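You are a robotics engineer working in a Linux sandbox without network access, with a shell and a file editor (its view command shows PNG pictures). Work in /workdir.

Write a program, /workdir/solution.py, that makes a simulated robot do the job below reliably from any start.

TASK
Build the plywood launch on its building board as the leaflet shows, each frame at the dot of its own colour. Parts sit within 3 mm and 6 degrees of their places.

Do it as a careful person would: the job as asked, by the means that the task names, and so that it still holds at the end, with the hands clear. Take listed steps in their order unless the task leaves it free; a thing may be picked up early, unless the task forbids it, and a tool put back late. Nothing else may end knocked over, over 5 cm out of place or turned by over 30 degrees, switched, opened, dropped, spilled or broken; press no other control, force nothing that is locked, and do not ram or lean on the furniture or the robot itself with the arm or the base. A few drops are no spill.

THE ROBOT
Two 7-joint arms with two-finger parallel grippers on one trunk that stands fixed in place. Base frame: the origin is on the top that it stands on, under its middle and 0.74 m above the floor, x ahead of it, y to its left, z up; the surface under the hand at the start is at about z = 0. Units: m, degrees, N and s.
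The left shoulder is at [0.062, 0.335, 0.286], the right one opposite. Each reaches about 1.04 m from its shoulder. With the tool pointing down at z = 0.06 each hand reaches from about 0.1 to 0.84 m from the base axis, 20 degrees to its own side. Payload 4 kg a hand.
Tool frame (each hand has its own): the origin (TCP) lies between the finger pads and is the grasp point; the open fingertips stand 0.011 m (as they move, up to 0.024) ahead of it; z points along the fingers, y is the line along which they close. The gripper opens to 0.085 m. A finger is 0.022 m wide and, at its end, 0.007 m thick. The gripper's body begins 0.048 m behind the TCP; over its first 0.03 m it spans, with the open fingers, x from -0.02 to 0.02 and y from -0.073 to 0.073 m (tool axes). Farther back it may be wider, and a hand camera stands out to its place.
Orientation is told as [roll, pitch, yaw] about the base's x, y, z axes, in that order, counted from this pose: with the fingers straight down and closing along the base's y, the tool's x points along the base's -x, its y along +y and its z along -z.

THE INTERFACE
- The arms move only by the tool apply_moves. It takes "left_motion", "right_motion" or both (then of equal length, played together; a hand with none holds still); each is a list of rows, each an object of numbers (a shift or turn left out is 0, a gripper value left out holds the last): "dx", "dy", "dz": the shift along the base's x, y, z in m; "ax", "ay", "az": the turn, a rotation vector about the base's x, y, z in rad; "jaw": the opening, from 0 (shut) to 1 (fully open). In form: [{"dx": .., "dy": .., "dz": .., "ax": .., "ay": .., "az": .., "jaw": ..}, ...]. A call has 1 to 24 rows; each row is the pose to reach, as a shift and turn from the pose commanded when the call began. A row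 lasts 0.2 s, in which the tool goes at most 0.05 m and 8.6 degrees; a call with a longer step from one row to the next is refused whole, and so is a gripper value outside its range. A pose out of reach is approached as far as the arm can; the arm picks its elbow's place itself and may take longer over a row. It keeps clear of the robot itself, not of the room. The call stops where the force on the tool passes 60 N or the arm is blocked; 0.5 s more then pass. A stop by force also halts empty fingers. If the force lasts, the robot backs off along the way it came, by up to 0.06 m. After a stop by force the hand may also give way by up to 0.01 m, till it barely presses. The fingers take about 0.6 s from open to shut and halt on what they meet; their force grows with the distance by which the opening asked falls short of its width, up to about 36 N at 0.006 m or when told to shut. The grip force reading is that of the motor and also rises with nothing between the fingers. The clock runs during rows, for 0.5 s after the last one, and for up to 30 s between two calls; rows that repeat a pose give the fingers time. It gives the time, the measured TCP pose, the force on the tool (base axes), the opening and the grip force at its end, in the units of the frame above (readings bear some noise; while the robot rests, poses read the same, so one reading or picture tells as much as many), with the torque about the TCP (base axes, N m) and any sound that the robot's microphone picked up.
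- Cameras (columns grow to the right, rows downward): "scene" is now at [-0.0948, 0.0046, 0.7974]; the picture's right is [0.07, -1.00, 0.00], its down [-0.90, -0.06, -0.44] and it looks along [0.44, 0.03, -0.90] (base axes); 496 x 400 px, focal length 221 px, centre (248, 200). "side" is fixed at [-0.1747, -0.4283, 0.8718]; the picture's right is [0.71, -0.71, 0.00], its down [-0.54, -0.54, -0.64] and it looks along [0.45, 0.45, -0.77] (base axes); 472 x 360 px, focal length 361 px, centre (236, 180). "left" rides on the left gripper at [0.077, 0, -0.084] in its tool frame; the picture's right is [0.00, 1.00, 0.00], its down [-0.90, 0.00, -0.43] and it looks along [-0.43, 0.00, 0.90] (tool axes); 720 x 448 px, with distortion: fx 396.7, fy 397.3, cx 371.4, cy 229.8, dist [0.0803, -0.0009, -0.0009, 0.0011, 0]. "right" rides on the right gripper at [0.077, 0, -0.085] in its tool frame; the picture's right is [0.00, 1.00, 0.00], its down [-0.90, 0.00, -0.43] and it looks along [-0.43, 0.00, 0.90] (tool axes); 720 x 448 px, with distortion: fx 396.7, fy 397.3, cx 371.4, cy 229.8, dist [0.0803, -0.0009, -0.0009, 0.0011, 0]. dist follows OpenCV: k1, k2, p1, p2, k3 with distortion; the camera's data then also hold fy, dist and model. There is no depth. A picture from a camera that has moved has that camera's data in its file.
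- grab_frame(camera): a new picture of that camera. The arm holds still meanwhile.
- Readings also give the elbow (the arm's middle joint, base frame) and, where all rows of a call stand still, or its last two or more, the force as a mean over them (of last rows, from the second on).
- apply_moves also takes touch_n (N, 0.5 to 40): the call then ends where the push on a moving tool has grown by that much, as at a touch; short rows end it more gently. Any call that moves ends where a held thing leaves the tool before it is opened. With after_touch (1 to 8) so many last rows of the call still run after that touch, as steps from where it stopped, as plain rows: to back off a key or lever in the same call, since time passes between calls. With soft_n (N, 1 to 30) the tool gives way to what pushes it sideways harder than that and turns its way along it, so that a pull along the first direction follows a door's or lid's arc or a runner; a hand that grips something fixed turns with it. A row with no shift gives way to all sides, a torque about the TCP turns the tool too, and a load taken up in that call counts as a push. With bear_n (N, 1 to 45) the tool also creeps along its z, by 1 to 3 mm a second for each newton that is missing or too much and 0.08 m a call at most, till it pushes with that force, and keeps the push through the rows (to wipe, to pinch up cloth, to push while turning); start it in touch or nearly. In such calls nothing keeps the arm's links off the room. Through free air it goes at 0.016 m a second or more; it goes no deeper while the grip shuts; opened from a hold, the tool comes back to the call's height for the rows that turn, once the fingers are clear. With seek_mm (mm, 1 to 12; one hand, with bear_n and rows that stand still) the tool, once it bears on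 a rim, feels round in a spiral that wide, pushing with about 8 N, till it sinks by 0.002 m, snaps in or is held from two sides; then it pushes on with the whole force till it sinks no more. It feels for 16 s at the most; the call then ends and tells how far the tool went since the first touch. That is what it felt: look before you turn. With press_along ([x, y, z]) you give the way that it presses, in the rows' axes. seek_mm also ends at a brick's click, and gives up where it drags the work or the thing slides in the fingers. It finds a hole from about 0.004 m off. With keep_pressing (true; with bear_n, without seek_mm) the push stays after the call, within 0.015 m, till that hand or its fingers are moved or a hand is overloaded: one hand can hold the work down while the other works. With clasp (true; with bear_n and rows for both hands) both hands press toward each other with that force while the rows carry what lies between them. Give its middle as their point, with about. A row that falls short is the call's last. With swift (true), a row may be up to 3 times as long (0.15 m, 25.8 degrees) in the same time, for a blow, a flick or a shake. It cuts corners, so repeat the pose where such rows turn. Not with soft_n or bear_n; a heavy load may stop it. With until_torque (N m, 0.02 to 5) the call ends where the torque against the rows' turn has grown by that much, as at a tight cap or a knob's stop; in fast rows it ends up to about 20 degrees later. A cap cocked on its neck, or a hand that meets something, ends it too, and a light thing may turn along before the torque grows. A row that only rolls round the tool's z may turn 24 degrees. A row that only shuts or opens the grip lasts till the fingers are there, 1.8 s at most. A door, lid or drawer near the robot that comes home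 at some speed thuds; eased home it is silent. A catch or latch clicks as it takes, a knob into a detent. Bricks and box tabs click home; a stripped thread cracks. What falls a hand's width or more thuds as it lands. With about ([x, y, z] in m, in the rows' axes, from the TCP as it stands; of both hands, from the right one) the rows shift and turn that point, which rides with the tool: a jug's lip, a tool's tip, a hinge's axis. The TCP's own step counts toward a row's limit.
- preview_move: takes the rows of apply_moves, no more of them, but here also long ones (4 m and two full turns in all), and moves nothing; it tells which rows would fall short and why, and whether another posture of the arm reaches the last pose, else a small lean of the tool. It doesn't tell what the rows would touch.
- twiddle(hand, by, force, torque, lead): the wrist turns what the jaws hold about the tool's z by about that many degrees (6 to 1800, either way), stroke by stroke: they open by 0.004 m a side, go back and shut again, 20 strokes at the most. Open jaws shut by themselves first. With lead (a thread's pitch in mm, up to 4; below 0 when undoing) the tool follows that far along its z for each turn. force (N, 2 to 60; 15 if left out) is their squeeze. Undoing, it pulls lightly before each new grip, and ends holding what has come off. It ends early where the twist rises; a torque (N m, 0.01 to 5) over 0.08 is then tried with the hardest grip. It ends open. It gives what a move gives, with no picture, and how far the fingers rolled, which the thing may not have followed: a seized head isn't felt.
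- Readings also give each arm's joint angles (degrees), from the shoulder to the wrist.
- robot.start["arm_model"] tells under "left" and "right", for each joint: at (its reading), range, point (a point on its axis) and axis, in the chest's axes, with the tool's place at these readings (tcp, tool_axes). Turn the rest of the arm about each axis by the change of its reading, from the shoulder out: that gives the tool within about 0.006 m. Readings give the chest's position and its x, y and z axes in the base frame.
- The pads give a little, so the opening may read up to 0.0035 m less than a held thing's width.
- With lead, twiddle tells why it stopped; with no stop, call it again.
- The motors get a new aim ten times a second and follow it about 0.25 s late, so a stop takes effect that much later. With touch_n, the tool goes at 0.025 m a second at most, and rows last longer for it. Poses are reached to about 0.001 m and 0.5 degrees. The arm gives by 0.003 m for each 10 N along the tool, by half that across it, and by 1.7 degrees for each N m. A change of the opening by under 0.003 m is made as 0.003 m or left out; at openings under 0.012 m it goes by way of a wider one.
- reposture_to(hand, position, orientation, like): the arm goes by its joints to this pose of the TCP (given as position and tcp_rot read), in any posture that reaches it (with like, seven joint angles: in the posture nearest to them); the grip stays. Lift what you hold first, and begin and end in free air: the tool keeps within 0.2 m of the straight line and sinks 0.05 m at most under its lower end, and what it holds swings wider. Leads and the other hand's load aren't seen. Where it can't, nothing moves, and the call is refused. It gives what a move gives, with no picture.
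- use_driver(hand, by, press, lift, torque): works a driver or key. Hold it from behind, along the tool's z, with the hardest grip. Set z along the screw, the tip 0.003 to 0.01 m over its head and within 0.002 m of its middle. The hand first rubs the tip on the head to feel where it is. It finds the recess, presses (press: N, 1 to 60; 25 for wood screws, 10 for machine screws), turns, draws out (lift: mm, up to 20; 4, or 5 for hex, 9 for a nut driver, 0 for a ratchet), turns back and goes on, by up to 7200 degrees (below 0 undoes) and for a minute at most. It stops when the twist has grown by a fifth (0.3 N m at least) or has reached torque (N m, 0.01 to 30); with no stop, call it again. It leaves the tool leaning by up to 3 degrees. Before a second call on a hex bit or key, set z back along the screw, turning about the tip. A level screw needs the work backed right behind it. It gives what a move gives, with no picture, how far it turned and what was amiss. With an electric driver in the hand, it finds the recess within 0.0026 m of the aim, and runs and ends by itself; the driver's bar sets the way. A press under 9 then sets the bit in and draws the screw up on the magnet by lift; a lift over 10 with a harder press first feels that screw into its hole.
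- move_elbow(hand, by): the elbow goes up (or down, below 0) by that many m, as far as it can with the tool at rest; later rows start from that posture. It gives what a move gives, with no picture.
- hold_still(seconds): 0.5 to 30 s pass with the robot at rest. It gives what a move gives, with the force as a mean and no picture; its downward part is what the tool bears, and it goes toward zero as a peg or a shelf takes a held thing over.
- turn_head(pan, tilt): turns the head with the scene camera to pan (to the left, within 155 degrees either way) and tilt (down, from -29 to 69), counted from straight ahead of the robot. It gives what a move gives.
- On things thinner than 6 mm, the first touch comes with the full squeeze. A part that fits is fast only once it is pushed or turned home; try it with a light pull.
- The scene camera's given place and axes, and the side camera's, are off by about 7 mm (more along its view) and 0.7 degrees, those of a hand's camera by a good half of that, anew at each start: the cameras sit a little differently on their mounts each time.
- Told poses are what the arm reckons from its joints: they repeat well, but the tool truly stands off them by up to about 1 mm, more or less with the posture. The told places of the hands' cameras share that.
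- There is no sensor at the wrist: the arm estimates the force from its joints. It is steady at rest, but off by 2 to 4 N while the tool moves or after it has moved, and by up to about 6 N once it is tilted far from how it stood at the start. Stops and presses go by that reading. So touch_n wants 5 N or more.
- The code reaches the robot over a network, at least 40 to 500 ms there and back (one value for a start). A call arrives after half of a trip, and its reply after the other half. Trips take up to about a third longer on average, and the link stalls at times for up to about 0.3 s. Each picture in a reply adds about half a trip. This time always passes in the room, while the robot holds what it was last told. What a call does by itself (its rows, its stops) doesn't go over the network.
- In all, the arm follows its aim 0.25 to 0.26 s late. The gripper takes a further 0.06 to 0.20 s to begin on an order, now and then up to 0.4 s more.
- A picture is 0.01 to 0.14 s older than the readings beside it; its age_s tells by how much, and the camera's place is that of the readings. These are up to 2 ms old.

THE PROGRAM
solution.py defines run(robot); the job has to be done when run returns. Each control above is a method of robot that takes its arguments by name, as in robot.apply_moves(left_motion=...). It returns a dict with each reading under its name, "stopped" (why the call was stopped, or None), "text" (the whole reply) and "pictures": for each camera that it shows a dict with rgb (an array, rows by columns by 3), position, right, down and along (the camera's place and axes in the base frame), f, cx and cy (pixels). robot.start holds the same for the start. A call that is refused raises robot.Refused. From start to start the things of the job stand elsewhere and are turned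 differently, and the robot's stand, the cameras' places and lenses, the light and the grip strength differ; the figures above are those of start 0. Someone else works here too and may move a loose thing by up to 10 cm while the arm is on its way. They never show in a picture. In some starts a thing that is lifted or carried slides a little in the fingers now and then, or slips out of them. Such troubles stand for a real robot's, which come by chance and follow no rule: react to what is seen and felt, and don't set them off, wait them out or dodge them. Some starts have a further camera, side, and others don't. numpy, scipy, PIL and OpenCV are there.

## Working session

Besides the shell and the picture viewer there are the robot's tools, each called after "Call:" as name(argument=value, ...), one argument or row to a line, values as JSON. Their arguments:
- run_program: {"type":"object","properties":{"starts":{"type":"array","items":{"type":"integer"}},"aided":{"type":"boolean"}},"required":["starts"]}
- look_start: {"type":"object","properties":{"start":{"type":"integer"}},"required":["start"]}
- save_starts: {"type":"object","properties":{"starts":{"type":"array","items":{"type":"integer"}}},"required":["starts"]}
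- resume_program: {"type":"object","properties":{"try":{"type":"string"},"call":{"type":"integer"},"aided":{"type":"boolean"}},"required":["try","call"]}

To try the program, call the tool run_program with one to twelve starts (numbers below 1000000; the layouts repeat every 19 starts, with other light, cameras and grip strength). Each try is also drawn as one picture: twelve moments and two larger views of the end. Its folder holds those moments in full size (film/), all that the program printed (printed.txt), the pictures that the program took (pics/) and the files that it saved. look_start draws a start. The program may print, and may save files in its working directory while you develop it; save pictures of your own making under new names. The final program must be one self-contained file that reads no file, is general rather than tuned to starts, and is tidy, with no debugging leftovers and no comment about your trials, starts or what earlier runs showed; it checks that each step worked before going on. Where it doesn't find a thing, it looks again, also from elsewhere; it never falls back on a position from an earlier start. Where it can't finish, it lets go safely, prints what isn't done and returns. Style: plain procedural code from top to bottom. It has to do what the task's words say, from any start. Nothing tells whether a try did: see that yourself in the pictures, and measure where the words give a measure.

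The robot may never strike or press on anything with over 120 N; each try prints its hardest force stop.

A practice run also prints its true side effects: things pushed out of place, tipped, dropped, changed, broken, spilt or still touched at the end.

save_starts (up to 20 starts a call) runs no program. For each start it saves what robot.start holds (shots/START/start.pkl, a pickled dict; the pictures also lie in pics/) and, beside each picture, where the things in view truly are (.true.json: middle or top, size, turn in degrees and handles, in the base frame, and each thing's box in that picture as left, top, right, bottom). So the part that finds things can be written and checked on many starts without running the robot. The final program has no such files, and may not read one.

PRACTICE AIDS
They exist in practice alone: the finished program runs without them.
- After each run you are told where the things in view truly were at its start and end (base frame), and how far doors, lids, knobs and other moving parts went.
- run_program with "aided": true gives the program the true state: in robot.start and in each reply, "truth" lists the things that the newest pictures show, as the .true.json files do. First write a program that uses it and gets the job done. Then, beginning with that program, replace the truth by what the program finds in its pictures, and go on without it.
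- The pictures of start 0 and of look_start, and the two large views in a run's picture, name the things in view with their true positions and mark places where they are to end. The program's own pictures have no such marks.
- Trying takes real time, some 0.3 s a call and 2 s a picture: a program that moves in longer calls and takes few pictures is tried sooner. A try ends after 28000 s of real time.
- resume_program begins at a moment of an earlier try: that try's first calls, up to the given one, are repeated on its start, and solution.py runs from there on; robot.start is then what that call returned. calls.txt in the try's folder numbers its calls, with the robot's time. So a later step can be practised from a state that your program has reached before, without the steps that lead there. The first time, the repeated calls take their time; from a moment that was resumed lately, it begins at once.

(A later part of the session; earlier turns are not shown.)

```bash
cd /workdir && cat p4_arm.py
```

```text
# ---------------------------------------------------------------- what the program knows as it goes

HANDS = ("left", "right")
cell = {}


class Trouble(Exception):
    """A step that didn't work out."""


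class Blocked(Trouble):
    """A move that the arm can't make."""


def other(hand):
    return HANDS[1 - HANDS.index(hand)]


def tool_pose(hand):
    reading = cell["reading"]
    rotation = Rotation.from_euler("xyz", reading[hand + "_tcp_rot"], degrees=True).as_matrix()
    return pose(reading[hand + "_position"], rotation) @ TOOL_DOWN


def joints(hand):
    return np.array(cell["reading"][hand + "_joint angles"], float)


def opening(hand):
    return float(np.clip(cell["reading"][hand + "_opening"], 0, FULL_OPENING))


# ---------------------------------------------------------------- the arms' kinematics

def arm_chain(hand, angles):
    """For rows of joint angles: a point on each joint's axis, the axes, and the tool's pose."""
    start = cell["start"]
    model = start["arm_model"][hand]
    turns = np.radians(angles - model["at"])
    R = np.tile(np.array(start["chest axes"], float).T, (len(angles), 1, 1))
    p = np.tile(np.array(start["chest position"], float), (len(angles), 1))
    points, axes = [], []
    for k, (point, axis) in enumerate(zip(np.array(model["point"]), unit(np.array(model["axis"])))):
        points.append(R @ point + p)
        axes.append(R @ axis)
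        R = R @ Rotation.from_rotvec(turns[:, k, None] * axis).as_matrix()
        p = points[-1] - R @ point
    tools = np.tile(np.eye(4), (len(angles), 1, 1))
    tools[:, :3, :3] = R @ np.array(model["tool_axes"]).T
    tools[:, :3, 3] = R @ np.array(model["tcp"]) + p
    return np.stack(points, 1), np.stack(axes, 1), tools


def shoulder(hand):
    start = cell["start"]
    return start["chest position"] + np.array(start["arm_model"][hand]["point"][0]) @ start["chest axes"]


def reach(hand, angles, goal, rounds=12):
    """From each row of joint angles, the least change that brings the tool to the goal; and whether it got there."""
    angles = np.array(angles, float)
    for _ in range(rounds):
        points, axes, tools = arm_chain(hand, angles)
        miss = np.c_[goal[:3, 3] - tools[:, :3, 3],
                     0.3 * Rotation.from_matrix(goal[:3, :3] @ tools[:, :3, :3].transpose(0, 2, 1)).as_rotvec()]
        there = np.linalg.norm(miss, axis=1) < 0.3 * MM
        if there.all():
            break
        J = np.concatenate([np.cross(axes, tools[:, None, :3, 3] - points), 0.3 * axes], 2)
        step = (J @ np.linalg.solve(J.transpose(0, 2, 1) @ J + 1e-4 * np.eye(6), miss[..., None]))[..., 0]
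        angles += np.degrees(step / np.maximum(1, abs(step).max(1, keepdims=True) / 0.6))
    return angles, there


def joint_room(hand, angles):
    """Degrees to spare at the tightest joint; the joints that turn about the links count less."""
    limits = np.array(cell["start"]["arm_model"][hand]["range"])
    return (np.minimum(angles - limits[:, 0], limits[:, 1] - angles) * [0.4, 1, 0.4, 2, 0.4, 1, 0.4]).min(1)


def arm_balls(points):
    """Middles and radii of balls that cover the arm from the shoulder to the wrist's last joint."""
    links = [(1, 3, (0, 0.25, 0.5, 0.75)), (3, 5, (0, 0.25, 0.5, 0.75)), (5, 6, (0, 0.35, 0.7, 1))]
    middles = [points[:, a] + t * (points[:, b] - points[:, a]) for a, b, steps in links for t in steps]
    return np.stack(middles, 1), np.array([65, 55, 50, 55, 70, 50, 45, 45, 60, 45, 42, 42]) * MM


# ---------------------------------------------------------------- the room

def to_segment(points, a, b):
    a, b = np.array(a, float), np.array(b, float)
    t = np.clip((points - a) @ (b - a) / ((b - a) @ (b - a)), 0, 1)
    return length(points - a - t[..., None] * (b - a))


def to_box(points, low, high):
    inside = np.minimum(points - low, high - points)
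    return length(np.minimum(inside, 0)) - np.maximum(least(inside), 0)


def to_furniture(points):
    """Distance to the two walls and to the leaflets that stand behind the building board."""
    x, y, _ = np.moveaxis(carry(inv(cell["board"]), points), -1, 0)
    room = np.minimum(x + 0.44, 0.505 - y)
    for leaflet in cell["leaflets"]:
        x, y, z = np.moveaxis(carry(inv(leaflet), points), -1, 0)
        beside, before = abs(x) - 0.213, np.maximum(0.498 * z - 0.867 * (y + 0.003), z - 0.268)
        room = np.minimum(room, np.where((beside > 0) & (before > 0), np.hypot(beside, before), np.maximum(beside, before)))
    return room


def to_column(points, hand):
    foot = shoulder(hand)
    return np.minimum(to_segment(points, (*foot[:2], 0), (*foot[:2], 0.2)) - 0.048,
                      length(points - (*foot[:2], 0.286)) - 0.068)


def to_robot(points, hand, rivals=None):
    """Distance to the head's post and to the other arm, as it stands or else in any of the rival postures."""
    post = np.minimum(to_segment(points, (-0.01, 0, 0.09), (-0.12, 0, 0.8)) - 0.03,
                      to_box(points, np.array([-0.07, -0.045, 0]), np.array([0.07, 0.045, 0.095])))
    room = np.minimum(post, to_column(points, other(hand)))
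    hand_balls = np.array([(0, 0, 0, 35), (0, 0, -45, 70), (0, 0, -120, 58), (65, 0, -110, 52), (55, 0, -155, 60)]) * MM
    if other(hand) in cell["held"]:
        thing = cell["held"][other(hand)]
        hand_balls = np.r_[hand_balls, [(*point, 0.015) for point in part_points(thing["kind"], thing["in hand"], 24)]]
    places, _, tools = arm_chain(other(hand), np.array([joints(other(hand))] if rivals is None else rivals))
    middles, radii = arm_balls(places)
    for arm, tool in zip(middles, tools):
        gaps = cdist(points.reshape(-1, 3), np.r_[arm, carry(tool, hand_balls[:, :3])]) - np.r_[radii, hand_balls[:, 3]]
        room = np.minimum(room, least(gaps).reshape(room.shape))
    return room


def arm_room(hand, angles, load, rivals=None):
    """For rows of joint angles, the room (m) about the arm and about the points that ride with the tool."""
    points, _, tools = arm_chain(hand, angles)
    middles, radii = arm_balls(points)
    arm = np.minimum(np.minimum(to_furniture(middles), to_robot(middles, hand, rivals)), middles[..., 2] - 0.09)
    arm[:, 6:] = np.minimum(arm[:, 6:], to_column(middles[:, 6:], hand))
    riders = load @ tools[:, :3, :3].transpose(0, 2, 1) + tools[:, None, :3, 3]
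    about = np.minimum(np.minimum(to_furniture(riders), to_robot(riders, hand, rivals)), to_column(riders, hand))
    return np.minimum((arm - radii)[:, 1:].min(1), about.min(1))


def best_posture(hand, goals, load, rivals=None, margin=0.009):
    """Joint angles at the first of the goals from which the arm goes best along all of them, and their cost."""
    side = 1 if hand == "left" else -1
    to_wrist = carry(goals[0], (0, 0, -0.31)) - shoulder(hand)
    bearing = np.degrees(np.arctan2(to_wrist[1], to_wrist[0]))
    last = side * (heading(goals[0] @ TOOL_DOWN) - bearing)
    seeds = [(-side * bearing + k * swing, 15 + 0.4 * abs(swing), swing, 105, 0, 60, 180 - last)
             for swing in (-75, -50, -25, -10, 0, 10, 25, 50, 75) for k in (0.4, 0.9)]
    angles, good = reach(hand, seeds, goals[0], 16)
    first = angles = (angles[good] + 180) % 360 - 180
    cost = np.zeros(len(first))
    for goal in goals:
        if not len(first):
            break
        angles, there = reach(hand, angles, goal)
        spare, room = joint_room(hand, angles), arm_room(hand, angles, load, rivals)
        elbow = arm_chain(hand, angles)[0][:, 3, 2]
        cost = np.maximum(cost, 0.1 * np.maximum(15 - spare, 0) + 60 * np.maximum(0.04 - room, 0) + 3 * (0.71 - elbow)
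                          + 0.003 * abs(angles[:, 2]))
        good = there & (spare > 4) & (room > margin)
        first, angles, cost = first[good], angles[good], cost[good]
    return (first[np.argmin(cost)], cost.min()) if len(first) else (None, np.inf)


# ---------------------------------------------------------------- things on the bench

def obstacles(without=None):
    """All that stands on the bench, as (shape, pose)."""
    return cell["fixtures"] + [(SHAPES[thing["kind"]], thing["pose"]) for thing in cell["things"]
                               if thing["pose"] is not None and thing is not without]


def cloud(things):
    return np.concatenate([carry(T, model["skin"]) for model, T in things] + [np.zeros((0, 3))])


def relief(things, step, spread):
    """A function that gives the height of the things under points, on a grid of this step; each is spread by so many cells."""
    def index(points):
        return tuple(np.moveaxis(np.clip((points[..., :2] + 1) / step, 0, len(heights) - 1).astype(int), -1, 0))

    points, heights = cloud(things), np.zeros((round(2 / step),) * 2, np.float32)
    np.maximum.at(heights, index(points), points[:, 2])
    heights = cv2.erode(cv2.dilate(heights, np.ones((2 * spread + 5,) * 2)), np.ones((5, 5)))
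    return lambda places: heights[index(places)]


def skyline():
    """A function that gives the height that the hands keep above when they travel."""
    heights = relief(obstacles(), 0.01, 3)
    return lambda places: np.maximum(heights(places), 0.05 if cell["fixtures"] else 0.11)


def bench_room(tool, width):
    """The hand's room above the mat, which the fingertips may graze."""
    return min(0.03, carry(tool, hand_corners(width))[:, 2].min() + 0.002)


def hand_room(tool, width, points, room=None):
    """The distance from the hand at this pose and opening to the nearest of the points; at most the room given, else that above the mat."""
    room = bench_room(tool, width) if room is None else room
    local = carry(inv(tool), points)
    local = local[(abs(local[:, 0]) < 0.13) & (abs(local[:, 1]) < 0.1) & (local[:, 2] < 0.055)]
    for b in hand_boxes(width) * MM:
        margin = max(room, 0)
        near = (local[:, 2] < b[5] + margin) & (local[:, 0] > b[0] - margin) & (local[:, 0] < b[1] + margin)
        room = to_box(local[near], b[0::2], b[1::2]).min(initial=room)
    return room


def part_points(kind, T, count):
    own = SHAPES[kind]["points"]
    return carry(T, own[::max(1, len(own) // count)])


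def load_with(width, kind=None, in_hand=None):
    """Points of a hand and of the part that it holds, in the tool's frame."""
    return hand_corners(width) if kind is None else np.r_[hand_corners(width), part_points(kind, in_hand, 60)]


def load_of(hand):
    thing = cell["held"].get(hand, {})
    return load_with(opening(hand), thing.get("kind"), thing.get("in hand"))


# ---------------------------------------------------------------- moving

def holds(hand, width):
    """Whether the fingers stand about as far apart as a part is wide."""
    return width - min(0.005, 0.7 * width) < opening(hand) < width + 0.004


def held_pose(hand):
    return tool_pose(hand) @ cell["held"][hand]["in hand"]


def lose_track(thing, T, fallen):
    """Notes that a part is no longer at the pose T, and whether it may have fallen over."""
    thing.update(pose=None, home=False, last=T, fallen=fallen)


def send(command, **arguments):
    try:
        cell["reading"] = getattr(cell["robot"], command)(**arguments)
    except cell["robot"].Refused as refusal:
        note("refusal", str(refusal)[:200])  # DEV
        raise Blocked(f"{command} was refused: {refusal}") from None
    if "left the tool" in (cell["reading"]["stopped"] or ""):
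        note("LEFT", cell["reading"]["stopped"])  # DEV
        cell["reading"] = cell["robot"].hold_still(seconds=1)
    for hand in list(cell["held"]):
        if not holds(hand, cell["held"][hand]["width"]):
            lose_track(cell["held"][hand], held_pose(hand), True)
            thing = cell["held"].pop(hand)
            note("LOST", cell["reading"]["stopped"], opening(hand), brief(tool_pose(hand)))  # DEV
            send("hold_still", seconds=1)
            note("then", cell["reading"]["stopped"], opening(hand))  # DEV
            raise Trouble(f"the {thing['kind']} slipped out of the fingers")
    return cell["reading"]


def rows_to(hand, goal, step):
    now = tool_pose(hand)
    way = np.r_[goal[:3, 3] - now[:3, 3], Rotation.from_matrix(goal[:3, :3] @ now[:3, :3].T).as_rotvec()]
    count = int(np.ceil(max(min(np.linalg.norm(way[:3]) / step, 24), np.linalg.norm(way[3:]) / 0.12, 1)))
    return [dict(zip(("dx", "dy", "dz", "ax", "ay", "az"), (way * k / count).tolist())) for k in range(1, count + 1)]


def move(hand, goal, step=0.03, **options):
    """A short, straight move of the tool."""
    return send("apply_moves", **{hand + "_motion": rows_to(hand, goal, step)}, **options)


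def arrived(hand, goal):
    distance, angle = difference(tool_pose(hand), goal)
    return distance < 0.006 and angle < 3


def check_arrived(hand, goal):
    if not arrived(hand, goal):
        note("SHORT", "%.3f m %.1f deg" % difference(tool_pose(hand), goal), cell["reading"][hand + "_wrist_force"])  # DEV
        raise Blocked(f"the {hand} hand didn't get there ({cell['reading']['stopped'] or 'it fell short'})")


def move_freely(hand, goal, step=0.03):
    """A move through free air; if it falls short with nothing pushing on the hand, it is made good once."""
    reading = move(hand, goal, step)
    if not arrived(hand, goal) and not reading["stopped"] and length(np.array(reading[hand + "_wrist_force"])) < 10:
        move(hand, goal, step)
    check_arrived(hand, goal)


def move_exactly(hand, goal):
    """A move that is made good till the readings agree with the goal."""
    for _ in range(3):
        move_freely(hand, goal, 0.01)
        distance, angle = difference(tool_pose(hand), goal)
        if distance < 0.0003 and angle < 0.2:
            break


def set_opening(hand, width):
    send("apply_moves", **{hand + "_motion": [{"jaw": float(np.clip(width / FULL_OPENING, 0, 1))}] * 2})


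def headroom(hand, angles, load, heights):
    """For rows of joint angles, how far the points that ride with the tool are above the things on the bench."""
    tools = arm_chain(hand, angles)[2]
    riders = load @ tools[:, :3, :3].transpose(0, 2, 1) + tools[:, None, :3, 3]
    return (riders[..., 2] - heights(riders)).min(1)


def way_is_clear(hand, start, end, load, heights):
    """Whether the arm can go straight by its joints between two postures."""
    angles = np.linspace(start, end, max(3, int(abs(end - start).max() / 4)))
    tcp = arm_chain(hand, angles)[2][:, :3, 3]
    if to_segment(tcp, tcp[0], tcp[-1] + 1e-6).max() > 0.15 or tcp[:, 2].min() < min(tcp[[0, -1], 2]) - 0.035:
        return False
    if headroom(hand, angles, load, heights).min() < 0.018:
        return False
    room = arm_room(hand, angles, load)
    return bool((room > np.minimum(0.025, np.minimum(room[0], room[-1]) - 0.002)).all())


def ladder(hand, T, start, load, heights):
    """(Pose, posture) pairs above a pose of the tool, clear of all things, that it can go straight to: right up, else aslant."""
    needed = min(arm_room(hand, start[None], load)[0] - 0.002, 0.009)
    lowest = min(headroom(hand, start[None], load, heights)[0] - 0.001, 0.02)
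    for way in [UP] + [carry(turn("z", yaw), (0.8, 0, 1)) for yaw in range(0, 360, 45)]:
        rungs, angles = [], start
        for rise in np.arange(0, 0.3, 0.025):
            [angles], [there] = reach(hand, [angles], shift(*rise * way) @ T)
            above = headroom(hand, angles[None], load, heights)[0]
            if not there or joint_room(hand, angles[None])[0] < 1 or arm_room(hand, angles[None], load)[0] < needed or above < lowest:
                break
            if above > 0.02:
                rungs.append((shift(*rise * way) @ T, angles))
        if rungs:
            return rungs[:1] + rungs[1:6:2]
    return []


def plan_way(hand, goal, angles, barred):
    """The (pose, posture) pairs of a short way: straight up, on by the joints, and to straight above the goal."""
    load, heights, random = load_of(hand), skyline(), np.random.default_rng(len(barred))
    starts, ends = ladder(hand, tool_pose(hand), joints(hand), load, heights), ladder(hand, goal, angles, load, heights)
    if not starts or not ends:
        raise Blocked(f"the {hand} hand has no room to rise")
    between = starts[0][1] + random.uniform(-0.3, 1.3, (600, 1)).clip(0, 1) * (ends[0][1] - starts[0][1])
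    between += random.normal(0, 1, (600, 7)) * random.uniform(0.3, 1, (600, 1)) * [35, 25, 25, 25, 25, 25, 30]
    good = ((joint_room(hand, between) > 6) & (arm_room(hand, between, load) > 0.04) & (headroom(hand, between, load, heights) > 0.04)
            & (arm_chain(hand, between)[2][:, 2, 2] < 0.2))
    stops = starts + ends + [(arm_chain(hand, q[None])[2][0], q) for q in between[good][:80]]
    postures = np.array([q for _, q in stops])
    last = range(len(starts), len(starts) + len(ends))
    costs = abs(postures[:, None] - postures).max(2) + 40
    costs[:, last] += [200 * T[2, 3] for T, _ in ends]
    queue = [(200 * T[2, 3] + costs[k, last].min(), 200 * T[2, 3], [k]) for k, (T, _) in enumerate(starts)]
    reached = set()
    while queue:
        _, cost, way = heapq.heappop(queue)
        if way[-1] in reached or (len(way) > 1 and (any(abs(postures[way[-2:]] - leg).max() < 12 for leg in barred)
                                                    or not way_is_clear(hand, *postures[way[-2:]], load, heights))):
            continue
        if way[-1] in last:
            return [stops[k] for k in way]
        reached.add(way[-1])
        for k in set(range(len(starts), len(stops))) - reached:
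            step = cost + costs[way[-1], k]
            heapq.heappush(queue, (step + (0 if k in last else costs[k, last].min()), step, way + [k]))
    raise Blocked(f"the {hand} arm has no clear way")


def travel(hand, goal, angles=None):
    """Takes the tool up, over everything on the bench, and down to the goal."""
    if angles is None:
        angles = best_posture(hand, [goal], load_of(hand))[0]
    if angles is None:
        raise Blocked(f"the {hand} arm has no posture for the place")
    barred = []
    while len(barred) < 5:
        way = plan_way(hand, goal, angles, barred)
        if way[0][0][2, 3] > tool_pose(hand)[2, 3] + 0.003:
            move_freely(hand, way[0][0])
        for (_, before), (T, posture) in zip(way, way[1:]):
            rotation = Rotation.from_matrix(T[:3, :3] @ TOOL_DOWN[:3, :3]).as_euler("xyz", degrees=True)
            try:
                send("reposture_to", hand=hand, position=T[:3, 3].tolist(), orientation=rotation.tolist(), like=posture.tolist())
            except Blocked:
                note("refused", hand, np.round(before), np.round(posture))  # DEV
                barred.append(np.array([before, posture]))
                break
            check_arrived(hand, T)
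        else:
            if way[-1][0][2, 3] > goal[2, 3] + 0.003:
                move_freely(hand, goal)
            return
    raise Blocked(f"the {hand} arm has no way that the robot takes")


def upright(position, yaw, lean=0):
    """The tool pointing down; a lean above 0 tips the fingers toward the camera's side."""
    return pose(position) @ turn("z", yaw) @ turn("y", lean) @ TOOL_DOWN


def park(hand):
    """Takes the hand up and aside, out of the other arm's way."""
    if hand == "left":
        goal = upright((0.33, cell["board"][1, 3] + 0.28, 0.3), 180)
    else:
        goal = upright((0.27, -0.6, 0.3), 130)
    if difference(tool_pose(hand), goal)[0] > 0.02:
        travel(hand, goal)
    cell["parked"][hand] = joints(hand)


def alone(hand):
    """The other arm's posture as it will be when the hand works by itself."""
    return [cell["parked"][other(hand)]]
```

```bash
cd /workdir && cat p6_find.py p6b_fallen.py p7_survey.py
```

```text
# ---------------------------------------------------------------- finding things

# Lowest and highest redness, blueness and lightness: logarithms, with grey at 0 and the mat's lightness at 0.
COLOURS = {
    "wood": ((0.08, -0.65, -9), (0.5, -0.1, 9)), "brown": ((0.08, -0.65, -9), (0.6, -0.1, 0.2)),
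    "red": ((0.45, -0.3, -9), (9, 0.25, 9)), "orange": ((0.15, -9, 0.1), (0.8, -0.3, 9)),
    "yellow": ((-0.1, -9, 0), (0.25, -0.5, 9)), "green": ((-9, -9, 0.1), (-0.25, -0.26, 9)),
    "blue": ((-9, 0.22, -9), (0, 9, 9)), "purple": ((0.1, 0.22, -9), (9, 9, 9)),
    "light": ((-0.15, -0.12, -0.1), (0.12, 0.15, 9)), "black": ((-0.22, -0.14, -9), (0.15, 0.15, 0.05)),
    "not green": ((-0.25, -9, -9), (9, 9, 9)),
}

# The redness and blueness of the frames' dots.
DOTS = {"red": (1.0, -0.16), "orange": (0.48, -0.65), "yellow": (0.18, -1.2), "green": (-0.45, -0.5), "blue": (-0.36, 0.58), "purple": (0.5, 0.63)}

# For a thing that stands upright: its top's colour and height (mm), and the turn after which its outline is the same.
LOOKS = {
    "keel rack": ("not green", 4, 180), "frame rack": ("not green", 4, 180),
    "keel": ("wood", 30, 360), "stringer": ("brown", 12, 180),
    **{colour + " frame": (colour, 62, 180) for colour in STATIONS},
    "aft deck": ("wood", 4, 360), "fore deck": ("wood", 4, 360), "roof": ("red", 10, 180), "wheelhouse": ("light", 44, 180),
    "saddle": ("light", 22, 180), "funnel": ("black", 42, 0), "bollard": ("black", 15, 0), "mast": ("light", 76, 0),
}


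def tints(view):
    if "tints" not in view:
        rgb = cv2.GaussianBlur(view["rgb"].astype(np.float32), (0, 0), 0.7) + 2
        mat = (rgb[..., 1] > 1.2 * rgb[..., 0]) & (rgb[..., 1] > 1.03 * rgb[..., 2]) & (view["blocked"] == 0)
        if mat.mean() > 0.03:
            cell["mat"][view["camera"]] = np.median(rgb[mat], 0)
        r, g, b = np.moveaxis(np.log(rgb / cell["mat"][view["camera"]]), -1, 0)
        view["tints"] = np.dstack([r - g - 0.46, b - g - 0.19, g])
    return view["tints"]


def plan_view(views, colour, known, middle, reach, step, z):
    """A map from above of how much the level z shows the colour (1) or doesn't (-1), in all the views."""
    size = tuple(8 * int(2 * r / step / 8 + 1) for r in reach)
    x, y = np.meshgrid(*[m - r + (np.arange(n // 8) * 8 + 3.5) * step for m, r, n in zip(middle, reach, size)])
    places = np.stack([x, y, np.full(x.shape, z)], -1)
    total, weight, worst = np.zeros(size[::-1]), np.zeros(size[::-1]), np.ones(size[::-1])
    for view, taken in zip(views, known):
        pixels = cv2.resize(project(view, places).astype(np.float32), size)
        both = np.dstack([np.where(cv2.inRange(tints(view), *COLOURS[colour]), 1, -1) * (taken == 0), taken == 0]).astype(np.float32)
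        shows, seen = np.moveaxis(cv2.remap(both, pixels, None, cv2.INTER_LINEAR), -1, 0)
        total, weight, worst = total + shows, weight + seen, np.minimum(worst, shows + 1 - seen)
    return (np.minimum(weight, 1) * (0.7 * total / np.maximum(weight, 1e-6) + 0.3 * worst)).astype(np.float32)


def likely_places(kind, rest, views, known, middle, reach):
    """The best few (merit, pose) at which the outline of the thing, resting so, fits the colours in the views."""
    colour, top, period = LOOKS[kind]
    step = 0.003 if kind.endswith(("rack", "deck")) else 0.0015
    chart = plan_view(views, colour, known, middle, reach, step, carry(rest, (0, 0, top * MM))[2])
    radius = np.linalg.norm(carry(rest, SHAPES[kind]["points"])[:, :2], axis=1).max()
    half = int(radius / step) + 6
    merit, yaws = np.full(chart.shape, -9.0), np.zeros(chart.shape)
    for yaw in np.linspace(0, period, 1 + int(np.radians(period) * radius / step / 2), endpoint=False):
        T = turn("z", yaw) @ rest
        fine = paint(np.zeros((6 * half + 3,) * 2, np.uint8), SHAPES[kind]["solids"][:1], lambda p: 3 * (carry(T, p)[:, :2] / step + half) + 1)
        inside, around = [cv2.resize(m.astype(np.float32), (2 * half + 1,) * 2, interpolation=cv2.INTER_AREA)
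                          for m in (fine, grown(fine, 11) - grown(fine, 3))]
        match = cv2.filter2D(chart, -1, 0.6 * inside / inside.sum() - 0.4 * around / around.sum(), borderType=cv2.BORDER_CONSTANT)
        yaws[match > merit] = yaw
        merit = np.maximum(merit, match)
    places = []
    while len(places) < 4 and merit.max() > 0.3:
        r, c = np.unravel_index(np.argmax(merit), merit.shape)
        T = shift(*(middle[:2] - reach + step * np.array([c, r]))) @ turn("z", yaws[r, c]) @ rest
        places.append((merit[r, c], T))
        taken = paint(np.zeros(merit.shape, np.uint8), SHAPES[kind]["solids"][:1], lambda p: (carry(T, p)[:, :2] - middle[:2] + reach) / step)
        taken[r, c] = 1
        merit[grown(taken, 4) > 0] = -9
    return places


def settle(kind, T, views, screens, ranges):
    """A resting thing's pose, fitted to its edges, and the share of them that the views show."""
    model = SHAPES[kind]
    views = [view for view in views if len(edges_in_view(view, model, T, screens)[0]) > 20]
    if not views:
        return T, 0.0
    spreads = np.maximum(ranges, [0, 0, 0.0004, 0.003, 0.003, 1e-6])
    level = pose(T[:3, 3]) @ turn("z", heading(T))

    def place(x):
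        return level @ nudge(x) @ inv(level) @ T

    x, share, _ = fit([(view, model, place) for view in views], spreads, ranges, screens)
    return place(x), share


def leeway(kind):
    """How far a thing may lie from a first guess, along and about its axes."""
    if kind == "stringer":
        return np.array([0.012, 0.003, 0.007, 0, 0.06, 0.02])
    if kind == "keel":
        return np.array([0.025, 0.004, 0, 0, 0, 0.015])
    return np.array([0.005, 0.005, 0, 0, 0, 0.04 if LOOKS[kind][2] else 0])


def bow_first(T, views, screens):
    """How clearly the views show the wheelhouse's dark windows and doors as at this pose (below 0: as turned round)."""
    dark = np.array([(25.1, y, 31) for y in (-13.5, 0, 13.5)] + [(-15, y, z) for y in (-22.1, 22.1) for z in (9, 16)]) * MM
    contrast = 0
    for view in views:
        for way, sign in ((T, -1), (T @ turn("z", 180), 1)):
            points, wall = carry(way, dark), carry(way, dark * [1, 1, 0] + [0, 0, 0.041])
            pixels = project(view, np.stack([points, wall]))
            seen = in_picture(view, pixels, 2).all(0) & (np.linalg.norm(pixels[0] - pixels[1], axis=1) > 500 * np.linalg.norm(points - wall, axis=1))
            for places in (points, wall):
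                seen &= ~hidden(view["pose"][:3, 3], places, [(SHAPES["wheelhouse"], T)] + view["screens"] + screens)
            lightness = sample(tints(view), pixels)[..., 2]
            contrast += sign * np.minimum(lightness[0] - lightness[1], 0)[seen].sum()
    return contrast


def wrong_dot(kind, T, views, screens):
    """Whether the thing is a frame and the views show a dot of another colour than its own at this pose."""
    shades = []
    for view, side in itertools.product(views, (1, -1) if kind.endswith("frame") else ()):
        eye, points = view["pose"][:3, 3], carry(T, np.array([(2.1 * side, y, z) for y, z in ring(7.3, 0, 43)]) * MM)
        if side * T[:3, 0] @ unit(eye - points[0]) > 0.25 and length(eye - points[0]) < 0.55:
            pixels = project(view, points)
            seen = in_picture(view, pixels, 3) & ~hidden(eye, points, screens + view["screens"])
            shades += list(sample(tints(view), pixels[None])[0, seen, :2])
    return len(shades) > 10 and min(DOTS, key=lambda colour: length(np.median(shades, 0) - DOTS[colour])) != kind.split()[0]


def find(kind, views, rests, others, middle, reach, slots=()):
    """Looks for a thing in the pictures, within reach (x, y) of the middle and in the slots; gives its pose and how sure that is."""
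    masked = others + (cell["fixtures"] if LOOKS[kind][0] in ("light", "black", "not green") else [])
    known = [view["blocked"] | grown(silhouette(view, masked), 1) for view in views]
    places = [place for rest in rests for place in likely_places(kind, rest, views, known, middle, np.array(reach))]
    places = sorted(places, key=lambda place: -place[0])[:4] + [(0.4, T) for T in slots]
    if kind == "keel":
        places = places[:2] + [(merit, T @ turn("z", 180)) for merit, T in places[:2]]
    best, sure = None, 0.0
    for merit, T in places:
        if merit > sure:
            T, share = settle(kind, T, views, others + cell["fixtures"], leeway(kind))
            if merit * share > sure and not wrong_dot(kind, T, views, others):
                best, sure = T, merit * share
    return best, sure


# ---------------------------------------------------------------- finding a part that may lie any way round

# Mean and spread of redness, blueness and lightness.
PAINTS = {
    "mat": ((-0.48, -0.19, -0.1), (0.1, 0.06, 0.35)), "cream": ((0.02, -0.06, 0.6), (0.05, 0.05, 0.2)),
    "grey": ((-0.02, 0.03, 0), (0.035, 0.035, 0.25)), "planks": ((0.3, -0.41, 0.15), (0.06, 0.06, 0.25)),
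    "wood": ((0.22, -0.35, -0.05), (0.09, 0.12, 0.45)), "light": ((-0.04, -0.06, 0.05), (0.09, 0.08, 0.5)),
    "black": ((-0.08, -0.04, -0.9), (0.16, 0.11, 0.5)), "red": ((0.95, 0.03, -0.4), (0.25, 0.1, 0.5)),
    "orange": ((0.45, -1.1, -0.2), (0.2, 0.4, 0.5)),
}
SURFACES = {"board": "cream", "keel rack": "grey", "frame rack": "grey", "aft deck": "planks", "fore deck": "planks"}
LEVELS = (0, 4, 12, 78)  # The heights (mm) of the mat, the racks, the board and the decks.
PART_PAINTS = {"saddle": ["light"], "aft deck": ["wood", "light"], "fore deck": ["wood", "light"], "wheelhouse": ["light", "black"],
               "roof": ["red"], "funnel": ["orange", "black"], "bollard": ["black"], "mast": ["wood", "light"]}


def likeness(view, paint_name):
    """For each pixel, the logarithm of how likely the paint is to look so."""
    mean, spread = np.array(PAINTS[paint_name], np.float32)
    return np.maximum(-0.5 * length((tints(view) - mean) / spread) ** 2 - np.log(spread).sum(), 0.5)


def framed(view, area, gap):
    """The pixels of an area that lie on sharp edges, or between two that are less than the gap apart."""
    fine, coarse = [np.hypot(*np.gradient(cv2.GaussianBlur(tints(view)[..., 2], (0, 0), blur))) for blur in (0.7, 2.5)]
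    sharp = (cv2.blur(fine - coarse, (2, 2)) > 0.015) & area
    return cv2.morphologyEx(sharp.astype(np.uint8), cv2.MORPH_CLOSE, np.ones((int(gap) | 1,) * 2)) > 0


def evidence(view, kind, others):
    """For each pixel, whether it shows the part (1) or the surface that would else be there (-1); 0 where it can't tell."""
    own = functools.reduce(np.maximum, [likeness(view, name) for name in PART_PAINTS.get(kind, ["wood"])])
    chart = np.clip((own - likeness(view, "mat")) / 3, -1, 1)
    for model, T in others:
        paints = [name for known, name in SURFACES.items() if SHAPES[known] is model]
        chart[grown(silhouette(view, [(model, T)]), 2) > 0] = 0
        if paints:
            top, rest = [silhouette(view, [({"solids": solids}, T)]) for solids in (model["solids"][:1], model["solids"][1:])]
            bare = grown(rest | (1 - top), 2) == 0
            chart[bare] = np.clip((own - likeness(view, paints[0]))[bare] / 3, -1, 1)
            if (kind, paints[0]) == ("saddle", "grey"):
                inner = (grown(rest | (1 - top), 5) | view["blocked"]) == 0
                chart[inner] = np.where(framed(view, inner, 0.022 * view["K"][0, 0] / view["pose"][2, 3]), 1, -0.5)[inner]
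                chart[bare & ~inner] = 0
    chart[view["blocked"] > 0] = 0
    chart[[0, 1, 2, -1]] = chart[:, [0, -1]] = 0
    return chart.astype(np.float32)


def inner_points(model, count, random):
    """Points spread through the solids of a shape."""
    points = []
    for solid in model["solids"]:
        low, high = np.r_[solid["from"].min(0), solid["z"][0]], np.r_[solid["from"].max(0), solid["z"][1]]
        inside = random.uniform(low, high, (int(1e6 * np.sort(high - low)[1:].prod()) + 100, 3))
        points.append(carry(inv(solid["into"]), inside[within(solid, inside[:, :2])]))
    return random.permutation(np.concatenate(points))[:count]


def coverage(views, charts, points, R, p):
    """For rows of rotations and positions, the evidence that a body of these points covers in the views."""
    sides = points.std(0).prod() / points.std(0)
    places, total = points @ R.transpose(0, 2, 1) + p[:, None], 0
    for view, chart in zip(views, charts):
        sight = np.einsum("nij,ni->nj", R, unit(view["pose"][:3, 3] - p))
        total = total + length(sight * unit(sides)) * sample(chart, project(view, places)).mean(1)
    return total / len(views)


def likely_poses(kind, views, charts, middle, reach):
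    """(Pose, whether it lies on a face) of the distinct poses that cover the evidence best, by a random search.

    They are kept in families: the leaning ones, and one for each side that may be up."""
    random, model = np.random.default_rng(len(views)), SHAPES[kind]
    points = inner_points(model, 100, random)
    centre = middle_of(model)
    points, corners = points - centre, model["points"][ConvexHull(model["points"]).vertices] - centre
    radius = length(corners).max()
    axes = [np.arange(m - r, m + r, 0.005) for m, r in zip(middle, reach)] + [np.arange(0.003, 0.15, 0.007)]
    cells = np.stack(np.meshgrid(*axes), -1).reshape(-1, len(axes[2]), 3)
    blurred = [cv2.GaussianBlur(chart, (0, 0), 2.5) for chart in charts]
    merit = np.maximum(sum(sample(chart, project(view, cells)) for view, chart in zip(views, blurred)), 1e-3).astype(float).ravel() ** 5
    count = 16000
    faces, ways = ConvexHull(corners).equations, unit(random.normal(size=(count, 3)))
    ups = -faces[np.argmax(ways @ faces[:, :3].T / -faces[:, 3], 1), :3]
    family = (np.arange(count) % 2) * (1 + np.argmax(np.c_[ups, -ups], 1))
    ups = unit(ups + random.normal(size=(count, 3)) * ((family == 0) * random.uniform(0, 0.6, count))[:, None])
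    ahead = unit(np.cross(ups, random.normal(size=(count, 3))))
    R = np.stack([ahead, np.cross(ups, ahead), ups], 1)
    p = cells.reshape(-1, 3)[random.choice(len(merit), count, p=merit / merit.sum())] - np.einsum("nij,nj->ni", R, random.choice(points, count))

    def score(R, p, charts, count):
        p[:, 2] = np.maximum(p[:, 2], -(R[:, 2] @ corners.T).min(1))
        return coverage(views, charts, points[:count], R, p)

    for size, keep, step, maps in ((40, 1600, 0.006, blurred), (60, 600, 0.004, blurred), (100, 300, 0.002, charts)):
        merit = score(R, p, maps, size)
        order = np.argsort(-merit)
        best = np.concatenate([order[family[order] == k][:keep // (6 if k else 2)] for k in range(7)])
        R, p, family, merit = R[best], p[best], family[best], merit[best]
        for _ in range(24000 // keep):
            moves = random.normal(size=(len(p), 6)) * step * random.uniform(0, 1, (len(p), 6)) ** 2 * 2
            moves[family > 0, 3:5] = 0
            about = Rotation.from_rotvec(moves[:, 3:] / radius).as_matrix()
            spin = (family == 0)[:, None] * random.normal(size=p.shape) * step * 30 * (points.std(0) / points.std(0).max()) ** 4
            R1, p1 = about @ R @ Rotation.from_rotvec(spin).as_matrix(), p + moves[:, :3]
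            tried = score(R1, p1, maps, size)
            better = tried > merit
            R[better], p[better], merit[better] = R1[better], p1[better], tried[better]
    period, poses, marks, quota = FITS[kind][0], [], [], [12] + [5] * 6
    for k in np.argsort(-merit):
        x, z = R[k, :, 0], R[k, :, 2]
        mark = np.r_[p[k] / 0.01, 3 * z, 3 * x * (period == 360), 2 * np.outer(x, x).ravel() * (period == 180), 2 * (family[k] > 0)]
        if merit[k] > 0.5 * merit.max() > 0 and quota[family[k]] and all(length(mark - seen) > 1 for seen in marks):
            quota[family[k]] -= 1
            marks.append(mark)
            poses.append((pose(p[k], R[k]) @ pose(-centre), family[k] > 0))
    return poses


def refine(kind, T, views, screens, flat, leeway):
    """A part's pose fitted to its edges in all six ways, the share of the edge points that the views show, and their number."""
    model = SHAPES[kind]
    about = T @ pose(middle_of(model))
    size = np.ptp(model["points"], axis=0) / 2
    turns = leeway / np.sqrt(size @ size - size ** 2) * [1, 1, FITS[kind][0] > 0]
    if flat:
        about, turns = pose(about[:3, 3]), np.array([0, 0, leeway / length(size)])

    def place(x):
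        return about @ nudge(x) @ inv(about) @ T

    ranges = np.r_[[leeway] * 3, turns]
    found = place(fit([(view, model, place) for view in views], np.maximum(ranges, 0.002), ranges, screens)[0])
    shares, counts = np.array([fit([(view, model, lambda x: pose(x) @ found)], [0.0005] * 3, None, screens)[1:] for view in views]).T
    return found, shares @ counts / max(counts.sum(), 1), counts.sum()


def find_fallen(kind, views, others, middle, reach, guesses):
    """Looks for a part, lying in any way, within reach (x, y) of the middle and at the guessed poses.

    Gives its pose and the share of its edges that the views show."""
    model, charts = SHAPES[kind], [evidence(view, kind, others) for view in views]

    def judge(T, flat):
        T, share, count = refine(kind, T, views, others, flat, 0.003)
        covered = sum(chart[silhouette(view, [(model, T)]) > 0].sum() for view, chart in zip(views, charts))
        worth = max(covered, 1) * count * max(share - 0.3, 0) ** 2 * (1 + 0.1 * flat)
        DEV.setdefault("tried", []).append((worth, covered, share, count, flat, T))  # DEV
        return worth, T, flat, share * (covered > 0)

    tried = [judge(T, flat) for T, flat in likely_poses(kind, views, charts, middle, reach) + [(T, False) for T in guesses]]
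    _, T, flat, _ = max(tried, key=lambda item: item[0])
    size, centre = np.ptp(model["points"], axis=0), pose(middle_of(model))
    for k, axis in enumerate("xyz"):
        square = np.ptp(np.delete(size, k)) < 0.007
        tried += [judge(T @ centre @ turn(axis, angle) @ inv(centre), flat) for angle in ((90, 180, 270) if square else (180,))]
    _, T, _, share = max(tried + [judge(T, False)], key=lambda item: item[0])
    return T, share


def laid_flat(kind, T):
    """The pose at which a part lies with a face on a level surface, if there is one very near this pose."""
    points = carry(T, SHAPES[kind]["points"])
    normals, centre = ConvexHull(points).equations[:, :3], pose(points.mean(0))
    down = normals[np.argmin(normals[:, 2])]
    laid = centre @ nudge(np.r_[0, 0, 0, np.cross(down, -UP)]) @ inv(centre)
    drops = np.array(LEVELS) * MM - carry(laid, points)[:, 2].min()
    laid = shift(z=drops[np.argmin(abs(drops))]) @ laid
    return laid @ T if length(carry(laid, points) - points).max() < 0.0022 else None


# ---------------------------------------------------------------- looking over the bench

# Points of the bench in the boat's frame (mm), with the camera's distance, the hand's yaw and its lean.
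# The first three of each hand show the board.
TOUR = {
    "left": [(110, 0, 0.28, 110, 5), (90, 150, 0.40, 180, 20), (110, -20, 0.36, -100, 10),
             (-220, -40, 0.42, 180, 10), (-230, 230, 0.42, 180, 25)],
    "right": [(150, 0, 0.28, -110, 5), (160, -50, 0.40, 190, 10), (190, 90, 0.38, 100, 15),
              (440, -20, 0.42, 180, 10), (430, 270, 0.42, 180, 25)],
}
BENCH = ((0.08, 0.08, 0), (0.42, 0.52))


def find_board():
    """The rough poses of the board and the leaflets, from the head's camera."""
    view = as_view("scene", cell["start"]["pictures"]["scene"])
    looks = [(*spot_board(view), view)]
    for pan, down in ((0, 64), (25, 60), (-25, 60), (0, 50), (50, 60), (-50, 60)):
        if looks[-1][0] < 1.47:
            send("turn_head", pan=pan, tilt=down)
            view = take_picture("scene")
            looks.append((*spot_board(view), view))
    merit, board, view = max(looks, key=lambda look: look[0])
    if merit < 1.1:
        raise Trouble("the building board wasn't found")
    cell["board"] = board
    cell["leaflets"] = [fit_leaflet(board @ shift(0.05, 0.265), [view], [0.1, 0.06, 0.15]), board @ shift(0.826, 0.277)]


def fit_leaflet(T, views, ranges):
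    def place(x):
        return T @ nudge(np.r_[x[:2], 0, 0, 0, x[2]])

    return place(fit([(view, SHAPES["leaflet"], place) for view in views], [0.06, 0.05, 0.1], ranges)[0])


def tour(hand, turned=0):
    """The hand's pictures of its half of the bench, each with the readings that go with it."""
    park(other(hand))
    set_opening(hand, FULL_OPENING)
    views = []
    for x, y, distance, yaw, lean in TOUR[hand]:
        for change in (turned, turned + 20, turned - 20):
            goal = looking_at(carry(cell["board"], (x * MM, y * MM, 0)), distance, yaw + change, lean)
            angles = best_posture(hand, [goal], load_of(hand))[0]
            if angles is not None:
                travel(hand, goal, angles)
                views.append(take_picture(hand))
                break
    return views


def rests_of(kind):
    return [shift(z=0.004 if kind in ("keel", "stringer", "mast") or kind.endswith("frame") else 0)]


def known_things(without=None):
    return [(SHAPES[thing["kind"]], thing["pose"]) for thing in cell["things"] if thing["pose"] is not None and thing is not without]


def survey():
    """Measures the cameras' mounts, the board, the racks and where the parts lie."""
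    find_board()
    rough = cell["board"]
    views = {hand: tour(hand) for hand in HANDS}
    park("right")
    boards = [calibrate(hand, [views[hand][k] for k in (2, 0, 1)]) for hand in HANDS]
    board = cell["board"] = boards[0] @ nudge(six_of(inv(boards[0]) @ boards[1]) / 2)
    views = views["left"] + views["right"]
    for view in views:
        view["pose"] = view["told"] @ cell["mount"][view["camera"]]
    cell["leaflets"] = [fit_leaflet(board @ inv(rough) @ T, views, [0.03, 0.025, 0.06]) for T in cell["leaflets"]]
    cell["fixtures"] = [(SHAPES["board"], board), (SHAPES["next kit"], board)]
    racks = {}
    for kind, middle in (("keel rack", (0.135, 0.16, 0)), ("frame rack", (-0.15, 0.06, 0))):
        T, sure = find(kind, views, [np.eye(4)], [], carry(board, middle), (0.22, 0.25))
        if sure > 0.2:
            cell["fixtures"].append((SHAPES[kind], T))
            racks[kind.split()[0]] = T[:3, 3]
    for thing in sorted(cell["things"], key=lambda thing: list(LOOKS).index(thing["kind"])):
        rack = racks.get(thing["kind"].split()[-1])
        if rack is None or not spot(thing, views, rack, (0.18, 0.18)):
            spot(thing, views, carry(board, BENCH[0]), BENCH[1])
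        if thing["kind"] == "mast" and thing["pose"] is not None:
            cell["fixtures"].append((SHAPES["mast stand"], pose(thing["pose"][:3, 3] * [1, 1, 0])))


def spot(thing, views, middle, reach):
    """Looks for a part in pictures and notes its pose; tells whether it is there."""
    others = known_things(thing)
    slots = [rack @ shift(x, y, 0.004) for model, rack in cell["fixtures"] if model is SHAPES["frame rack"] and thing["kind"].endswith("frame")
             for x in (-0.0525, 0, 0.0525) for y in (-0.065, 0.065)]
    slots = [slot for slot in slots if all(difference(slot, T)[0] > 0.01 for _, T in others)]
    T, sure = find(thing["kind"], views, rests_of(thing["kind"]), others, middle, reach, slots)
    note("spot", thing["kind"], round(sure, 2), None if T is None else brief(inv(cell["board"]) @ T))  # DEV
    if sure < 0.17:
        return False
    note_pose(thing, T, leeway(thing["kind"]))
    if thing["kind"] == "wheelhouse":
        thing["bow"] = 0
        note_bow(thing, views)
    return True


def note_pose(thing, T, ranges, views=()):
    """Notes where a loose part lies, how far it may be off that, and the pictures that its height rests on."""
    thing.update(pose=T, leeway=ranges, views=list(views), last=None)


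def spot_fallen(thing, views, middle, reach):
    """Looks for a part that may lie in any way, then again from close by, and notes its pose; tells whether it is there."""
    kind, model, others = thing["kind"], SHAPES[thing["kind"]], obstacles(thing)
    radius = length(model["points"] - middle_of(model)).max()
    T, share = find_fallen(kind, views, others, middle, reach, [T for T in (thing["last"], seat_of(thing)) if T is not None])
    note("fallen", kind, round(share, 2), brief(inv(cell["board"]) @ T))  # DEV
    dump_views(thing, views, middle, reach)  # DEV
    if share < 0.45:
        return False
    middle = carry(T, middle_of(model))
    views = views_of(middle, 0.19 + radius, (-5, 10, -20, 25), 4)
    T, share = find_fallen(kind, views, others, middle, (radius + 0.01,) * 2, [T])
    note("closer", kind, laid_flat(kind, T) is not None, round(share, 2), brief(inv(cell["board"]) @ T), true_error(kind, T))  # DEV
    dump_views(thing, views, middle, (radius + 0.01,) * 2, T)  # DEV
    if share < 0.55:
        return False
    if FITS[kind][0] == 0:
        T = T @ turn("z", np.degrees(np.arctan2(T[2, 1], T[2, 0])))
    if laid_flat(kind, T) is not None:
        note_pose(thing, laid_flat(kind, T), np.array([0.004, 0.004, 0, 0, 0, min(0.004 / radius, 0.1)]))
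    else:
        note_pose(thing, T, np.array([0.003] * 3 + [min(0.002 / radius, 0.1)] * 3), views)
    if kind == "wheelhouse":
        thing["bow"] = 0
        note_bow(thing, views)
    return True


def note_bow(thing, views):
    """Adds what the views show of the way that the wheelhouse faces."""
    thing["bow"] += bow_first(thing["pose"], views, obstacles(thing))
    if thing["bow"] < 0:
        thing["pose"], thing["bow"] = thing["pose"] @ turn("z", 180), -thing["bow"]


def views_of(point, distance, leans, count):
    """Pictures of a point from several sides, by the hand that is best placed for it."""
    options, points = [], cloud(obstacles())
    for hand in HANDS:
        for yaw in range(0, 360, 30):
            for rank, lean in enumerate(leans):
                goal = looking_at(point, distance, yaw, lean)
                angles, cost = best_posture(hand, [goal], load_with(FULL_OPENING), alone(hand))
                sight = np.linspace(carry(goal @ CAMERA_MOUNT, (0, 0, 0)), point, 30)[:-3]
                if angles is not None and hand_room(goal, FULL_OPENING, points) > 0.025 and to_furniture(sight).min() > 0.005:
                    options.append((cost + rank, hand, yaw, goal))
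                    break
    chosen, views = [], []
    for _, hand, yaw, goal in sorted(options, key=lambda option: option[0]):
        if len(chosen) < count and all(abs((yaw - seen + 180) % 360 - 180) > 80 for _, seen, _ in chosen):
            chosen.append((hand, yaw, goal))
    for hand, _, goal in sorted(chosen, key=lambda choice: choice[:2]):
        park(other(hand))
        travel(hand, goal)
        set_opening(hand, FULL_OPENING)
        views.append(take_picture(hand))
        views[-1]["screens"] += [(SHAPES["leaflet stand"], T) for T in cell["leaflets"]]
    if not views:
        raise Trouble("no hand can look at the place")
    return views


def look_for(thing):
    """Finds a part anew: first about where it was last seen, then all over the bench, from two sets of places."""
    def found(views, middle, reach):
        return (not thing["fallen"] and spot(thing, views, middle, reach)) or spot_fallen(thing, views, middle, reach)

    model = SHAPES[thing["kind"]]
    if thing["last"] is not None:
        last, radius = carry(thing["last"], middle_of(model)), length(model["points"]).max()
        if found(views_of(last * [1, 1, 0], 0.33 + radius / 2, (10, 25, -5), 4), last, (0.13 + radius,) * 2):
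            return
    for turned in (0, 35):
        if found(tour("left", turned) + tour("right", -turned), carry(cell["board"], BENCH[0]), BENCH[1]):
            return
    thing["last"] = None
    raise Trouble(f"the {thing['kind']} wasn't found")
```

```bash
cd /workdir; ls runs | tail -30; cat dg.py
```

```text
008_start31
008_start32
008_start33
008_start36
008_start37
009_start0
010_start0
011_start1
011_start2
011_start3
012_start2
013_start2
014_start2
015_start2
016_start40
016_start41
016_start42
016_start44
016_start45
016_start47
017_start0
018_start57
018_start58
018_start59
018_start60
018_start62
018_start63
019_start57
019_start60
019_start63
import sys,re,glob
pat=sys.argv[2] if len(sys.argv)>2 else r'DROP|LOST|fallen|closer|grip.*cost ([4-9]|\d\d)|meet|aside|TROUBLE|SKIP|SHORT|refused'
lo,hi=(int(sys.argv[3]),int(sys.argv[4])) if len(sys.argv)>4 else (0,1e9)
for f in sorted(glob.glob('runs/%s*/notes.txt'%sys.argv[1])):
    print(f)
    for l in open(f):
        if re.search(pat,l) and l[:4].strip().isdigit() and lo<=int(l[:4])<=hi:
            l=re.sub(r'np.float64\((.*?)\)',lambda m:'%.4f'%float(m[1]),l.rstrip()); l=re.sub(r'(\d)\.\d(?=[ \]])',r'\1',l) if 'R' in sys.argv[-1:] else l
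            print(l[:4],l[10:170])
```

```bash
cd /workdir && python3 - <<'E'
import glob,re
for f in sorted(glob.glob('runs/*/notes.txt')):
    L=open(f).read().split('\n'); part='';drop=False;out=[];last=''
    for i,l in enumerate(L):
        if '=== part' in l: part=' '.join(l.split()[4:7]); last=part
        if ' DROP ' in l: drop=True
        if ' LOST ' in l or ('TROUBLE' in l and 'slipped' in l and not any(' LOST ' in x for x in L[i-3:i])):
            if not drop: out.append((part,l.split()[1]))
            drop=False
    print(f.split('/')[1],last,out)
E
```

```text
009_start0 2 orange frame []
010_start0 2 orange frame []
011_start1 2 orange frame []
011_start2 7 saddle call []
011_start3 7 saddle call []
012_start2 8 saddle call []
014_start2 12 fore deck [('12 fore deck', '928')]
015_start2 18 mast call [('12 fore deck', '880'), ('14 wheelhouse call', '1080')]
016_start40 18 mast call []
016_start41 8 saddle call [('8 saddle call', '608')]
016_start42 16 bollard call []
016_start44 18 mast call []
016_start45 10 stringer call [('10 stringer call', '751')]
016_start47 4 green frame [('4 green frame', '391')]
018_start57 6 purple frame [('5 blue frame', '1047')]
018_start58  []
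018_start59 11 aft deck [('11 aft deck', '3916')]
018_start60 18 mast call []
018_start62 7 saddle call []
018_start63 8 saddle call []
019_start57 4 green frame []
019_start60 4 green frame []
019_start63 4 green frame [('3 yellow frame', '1159')]
```

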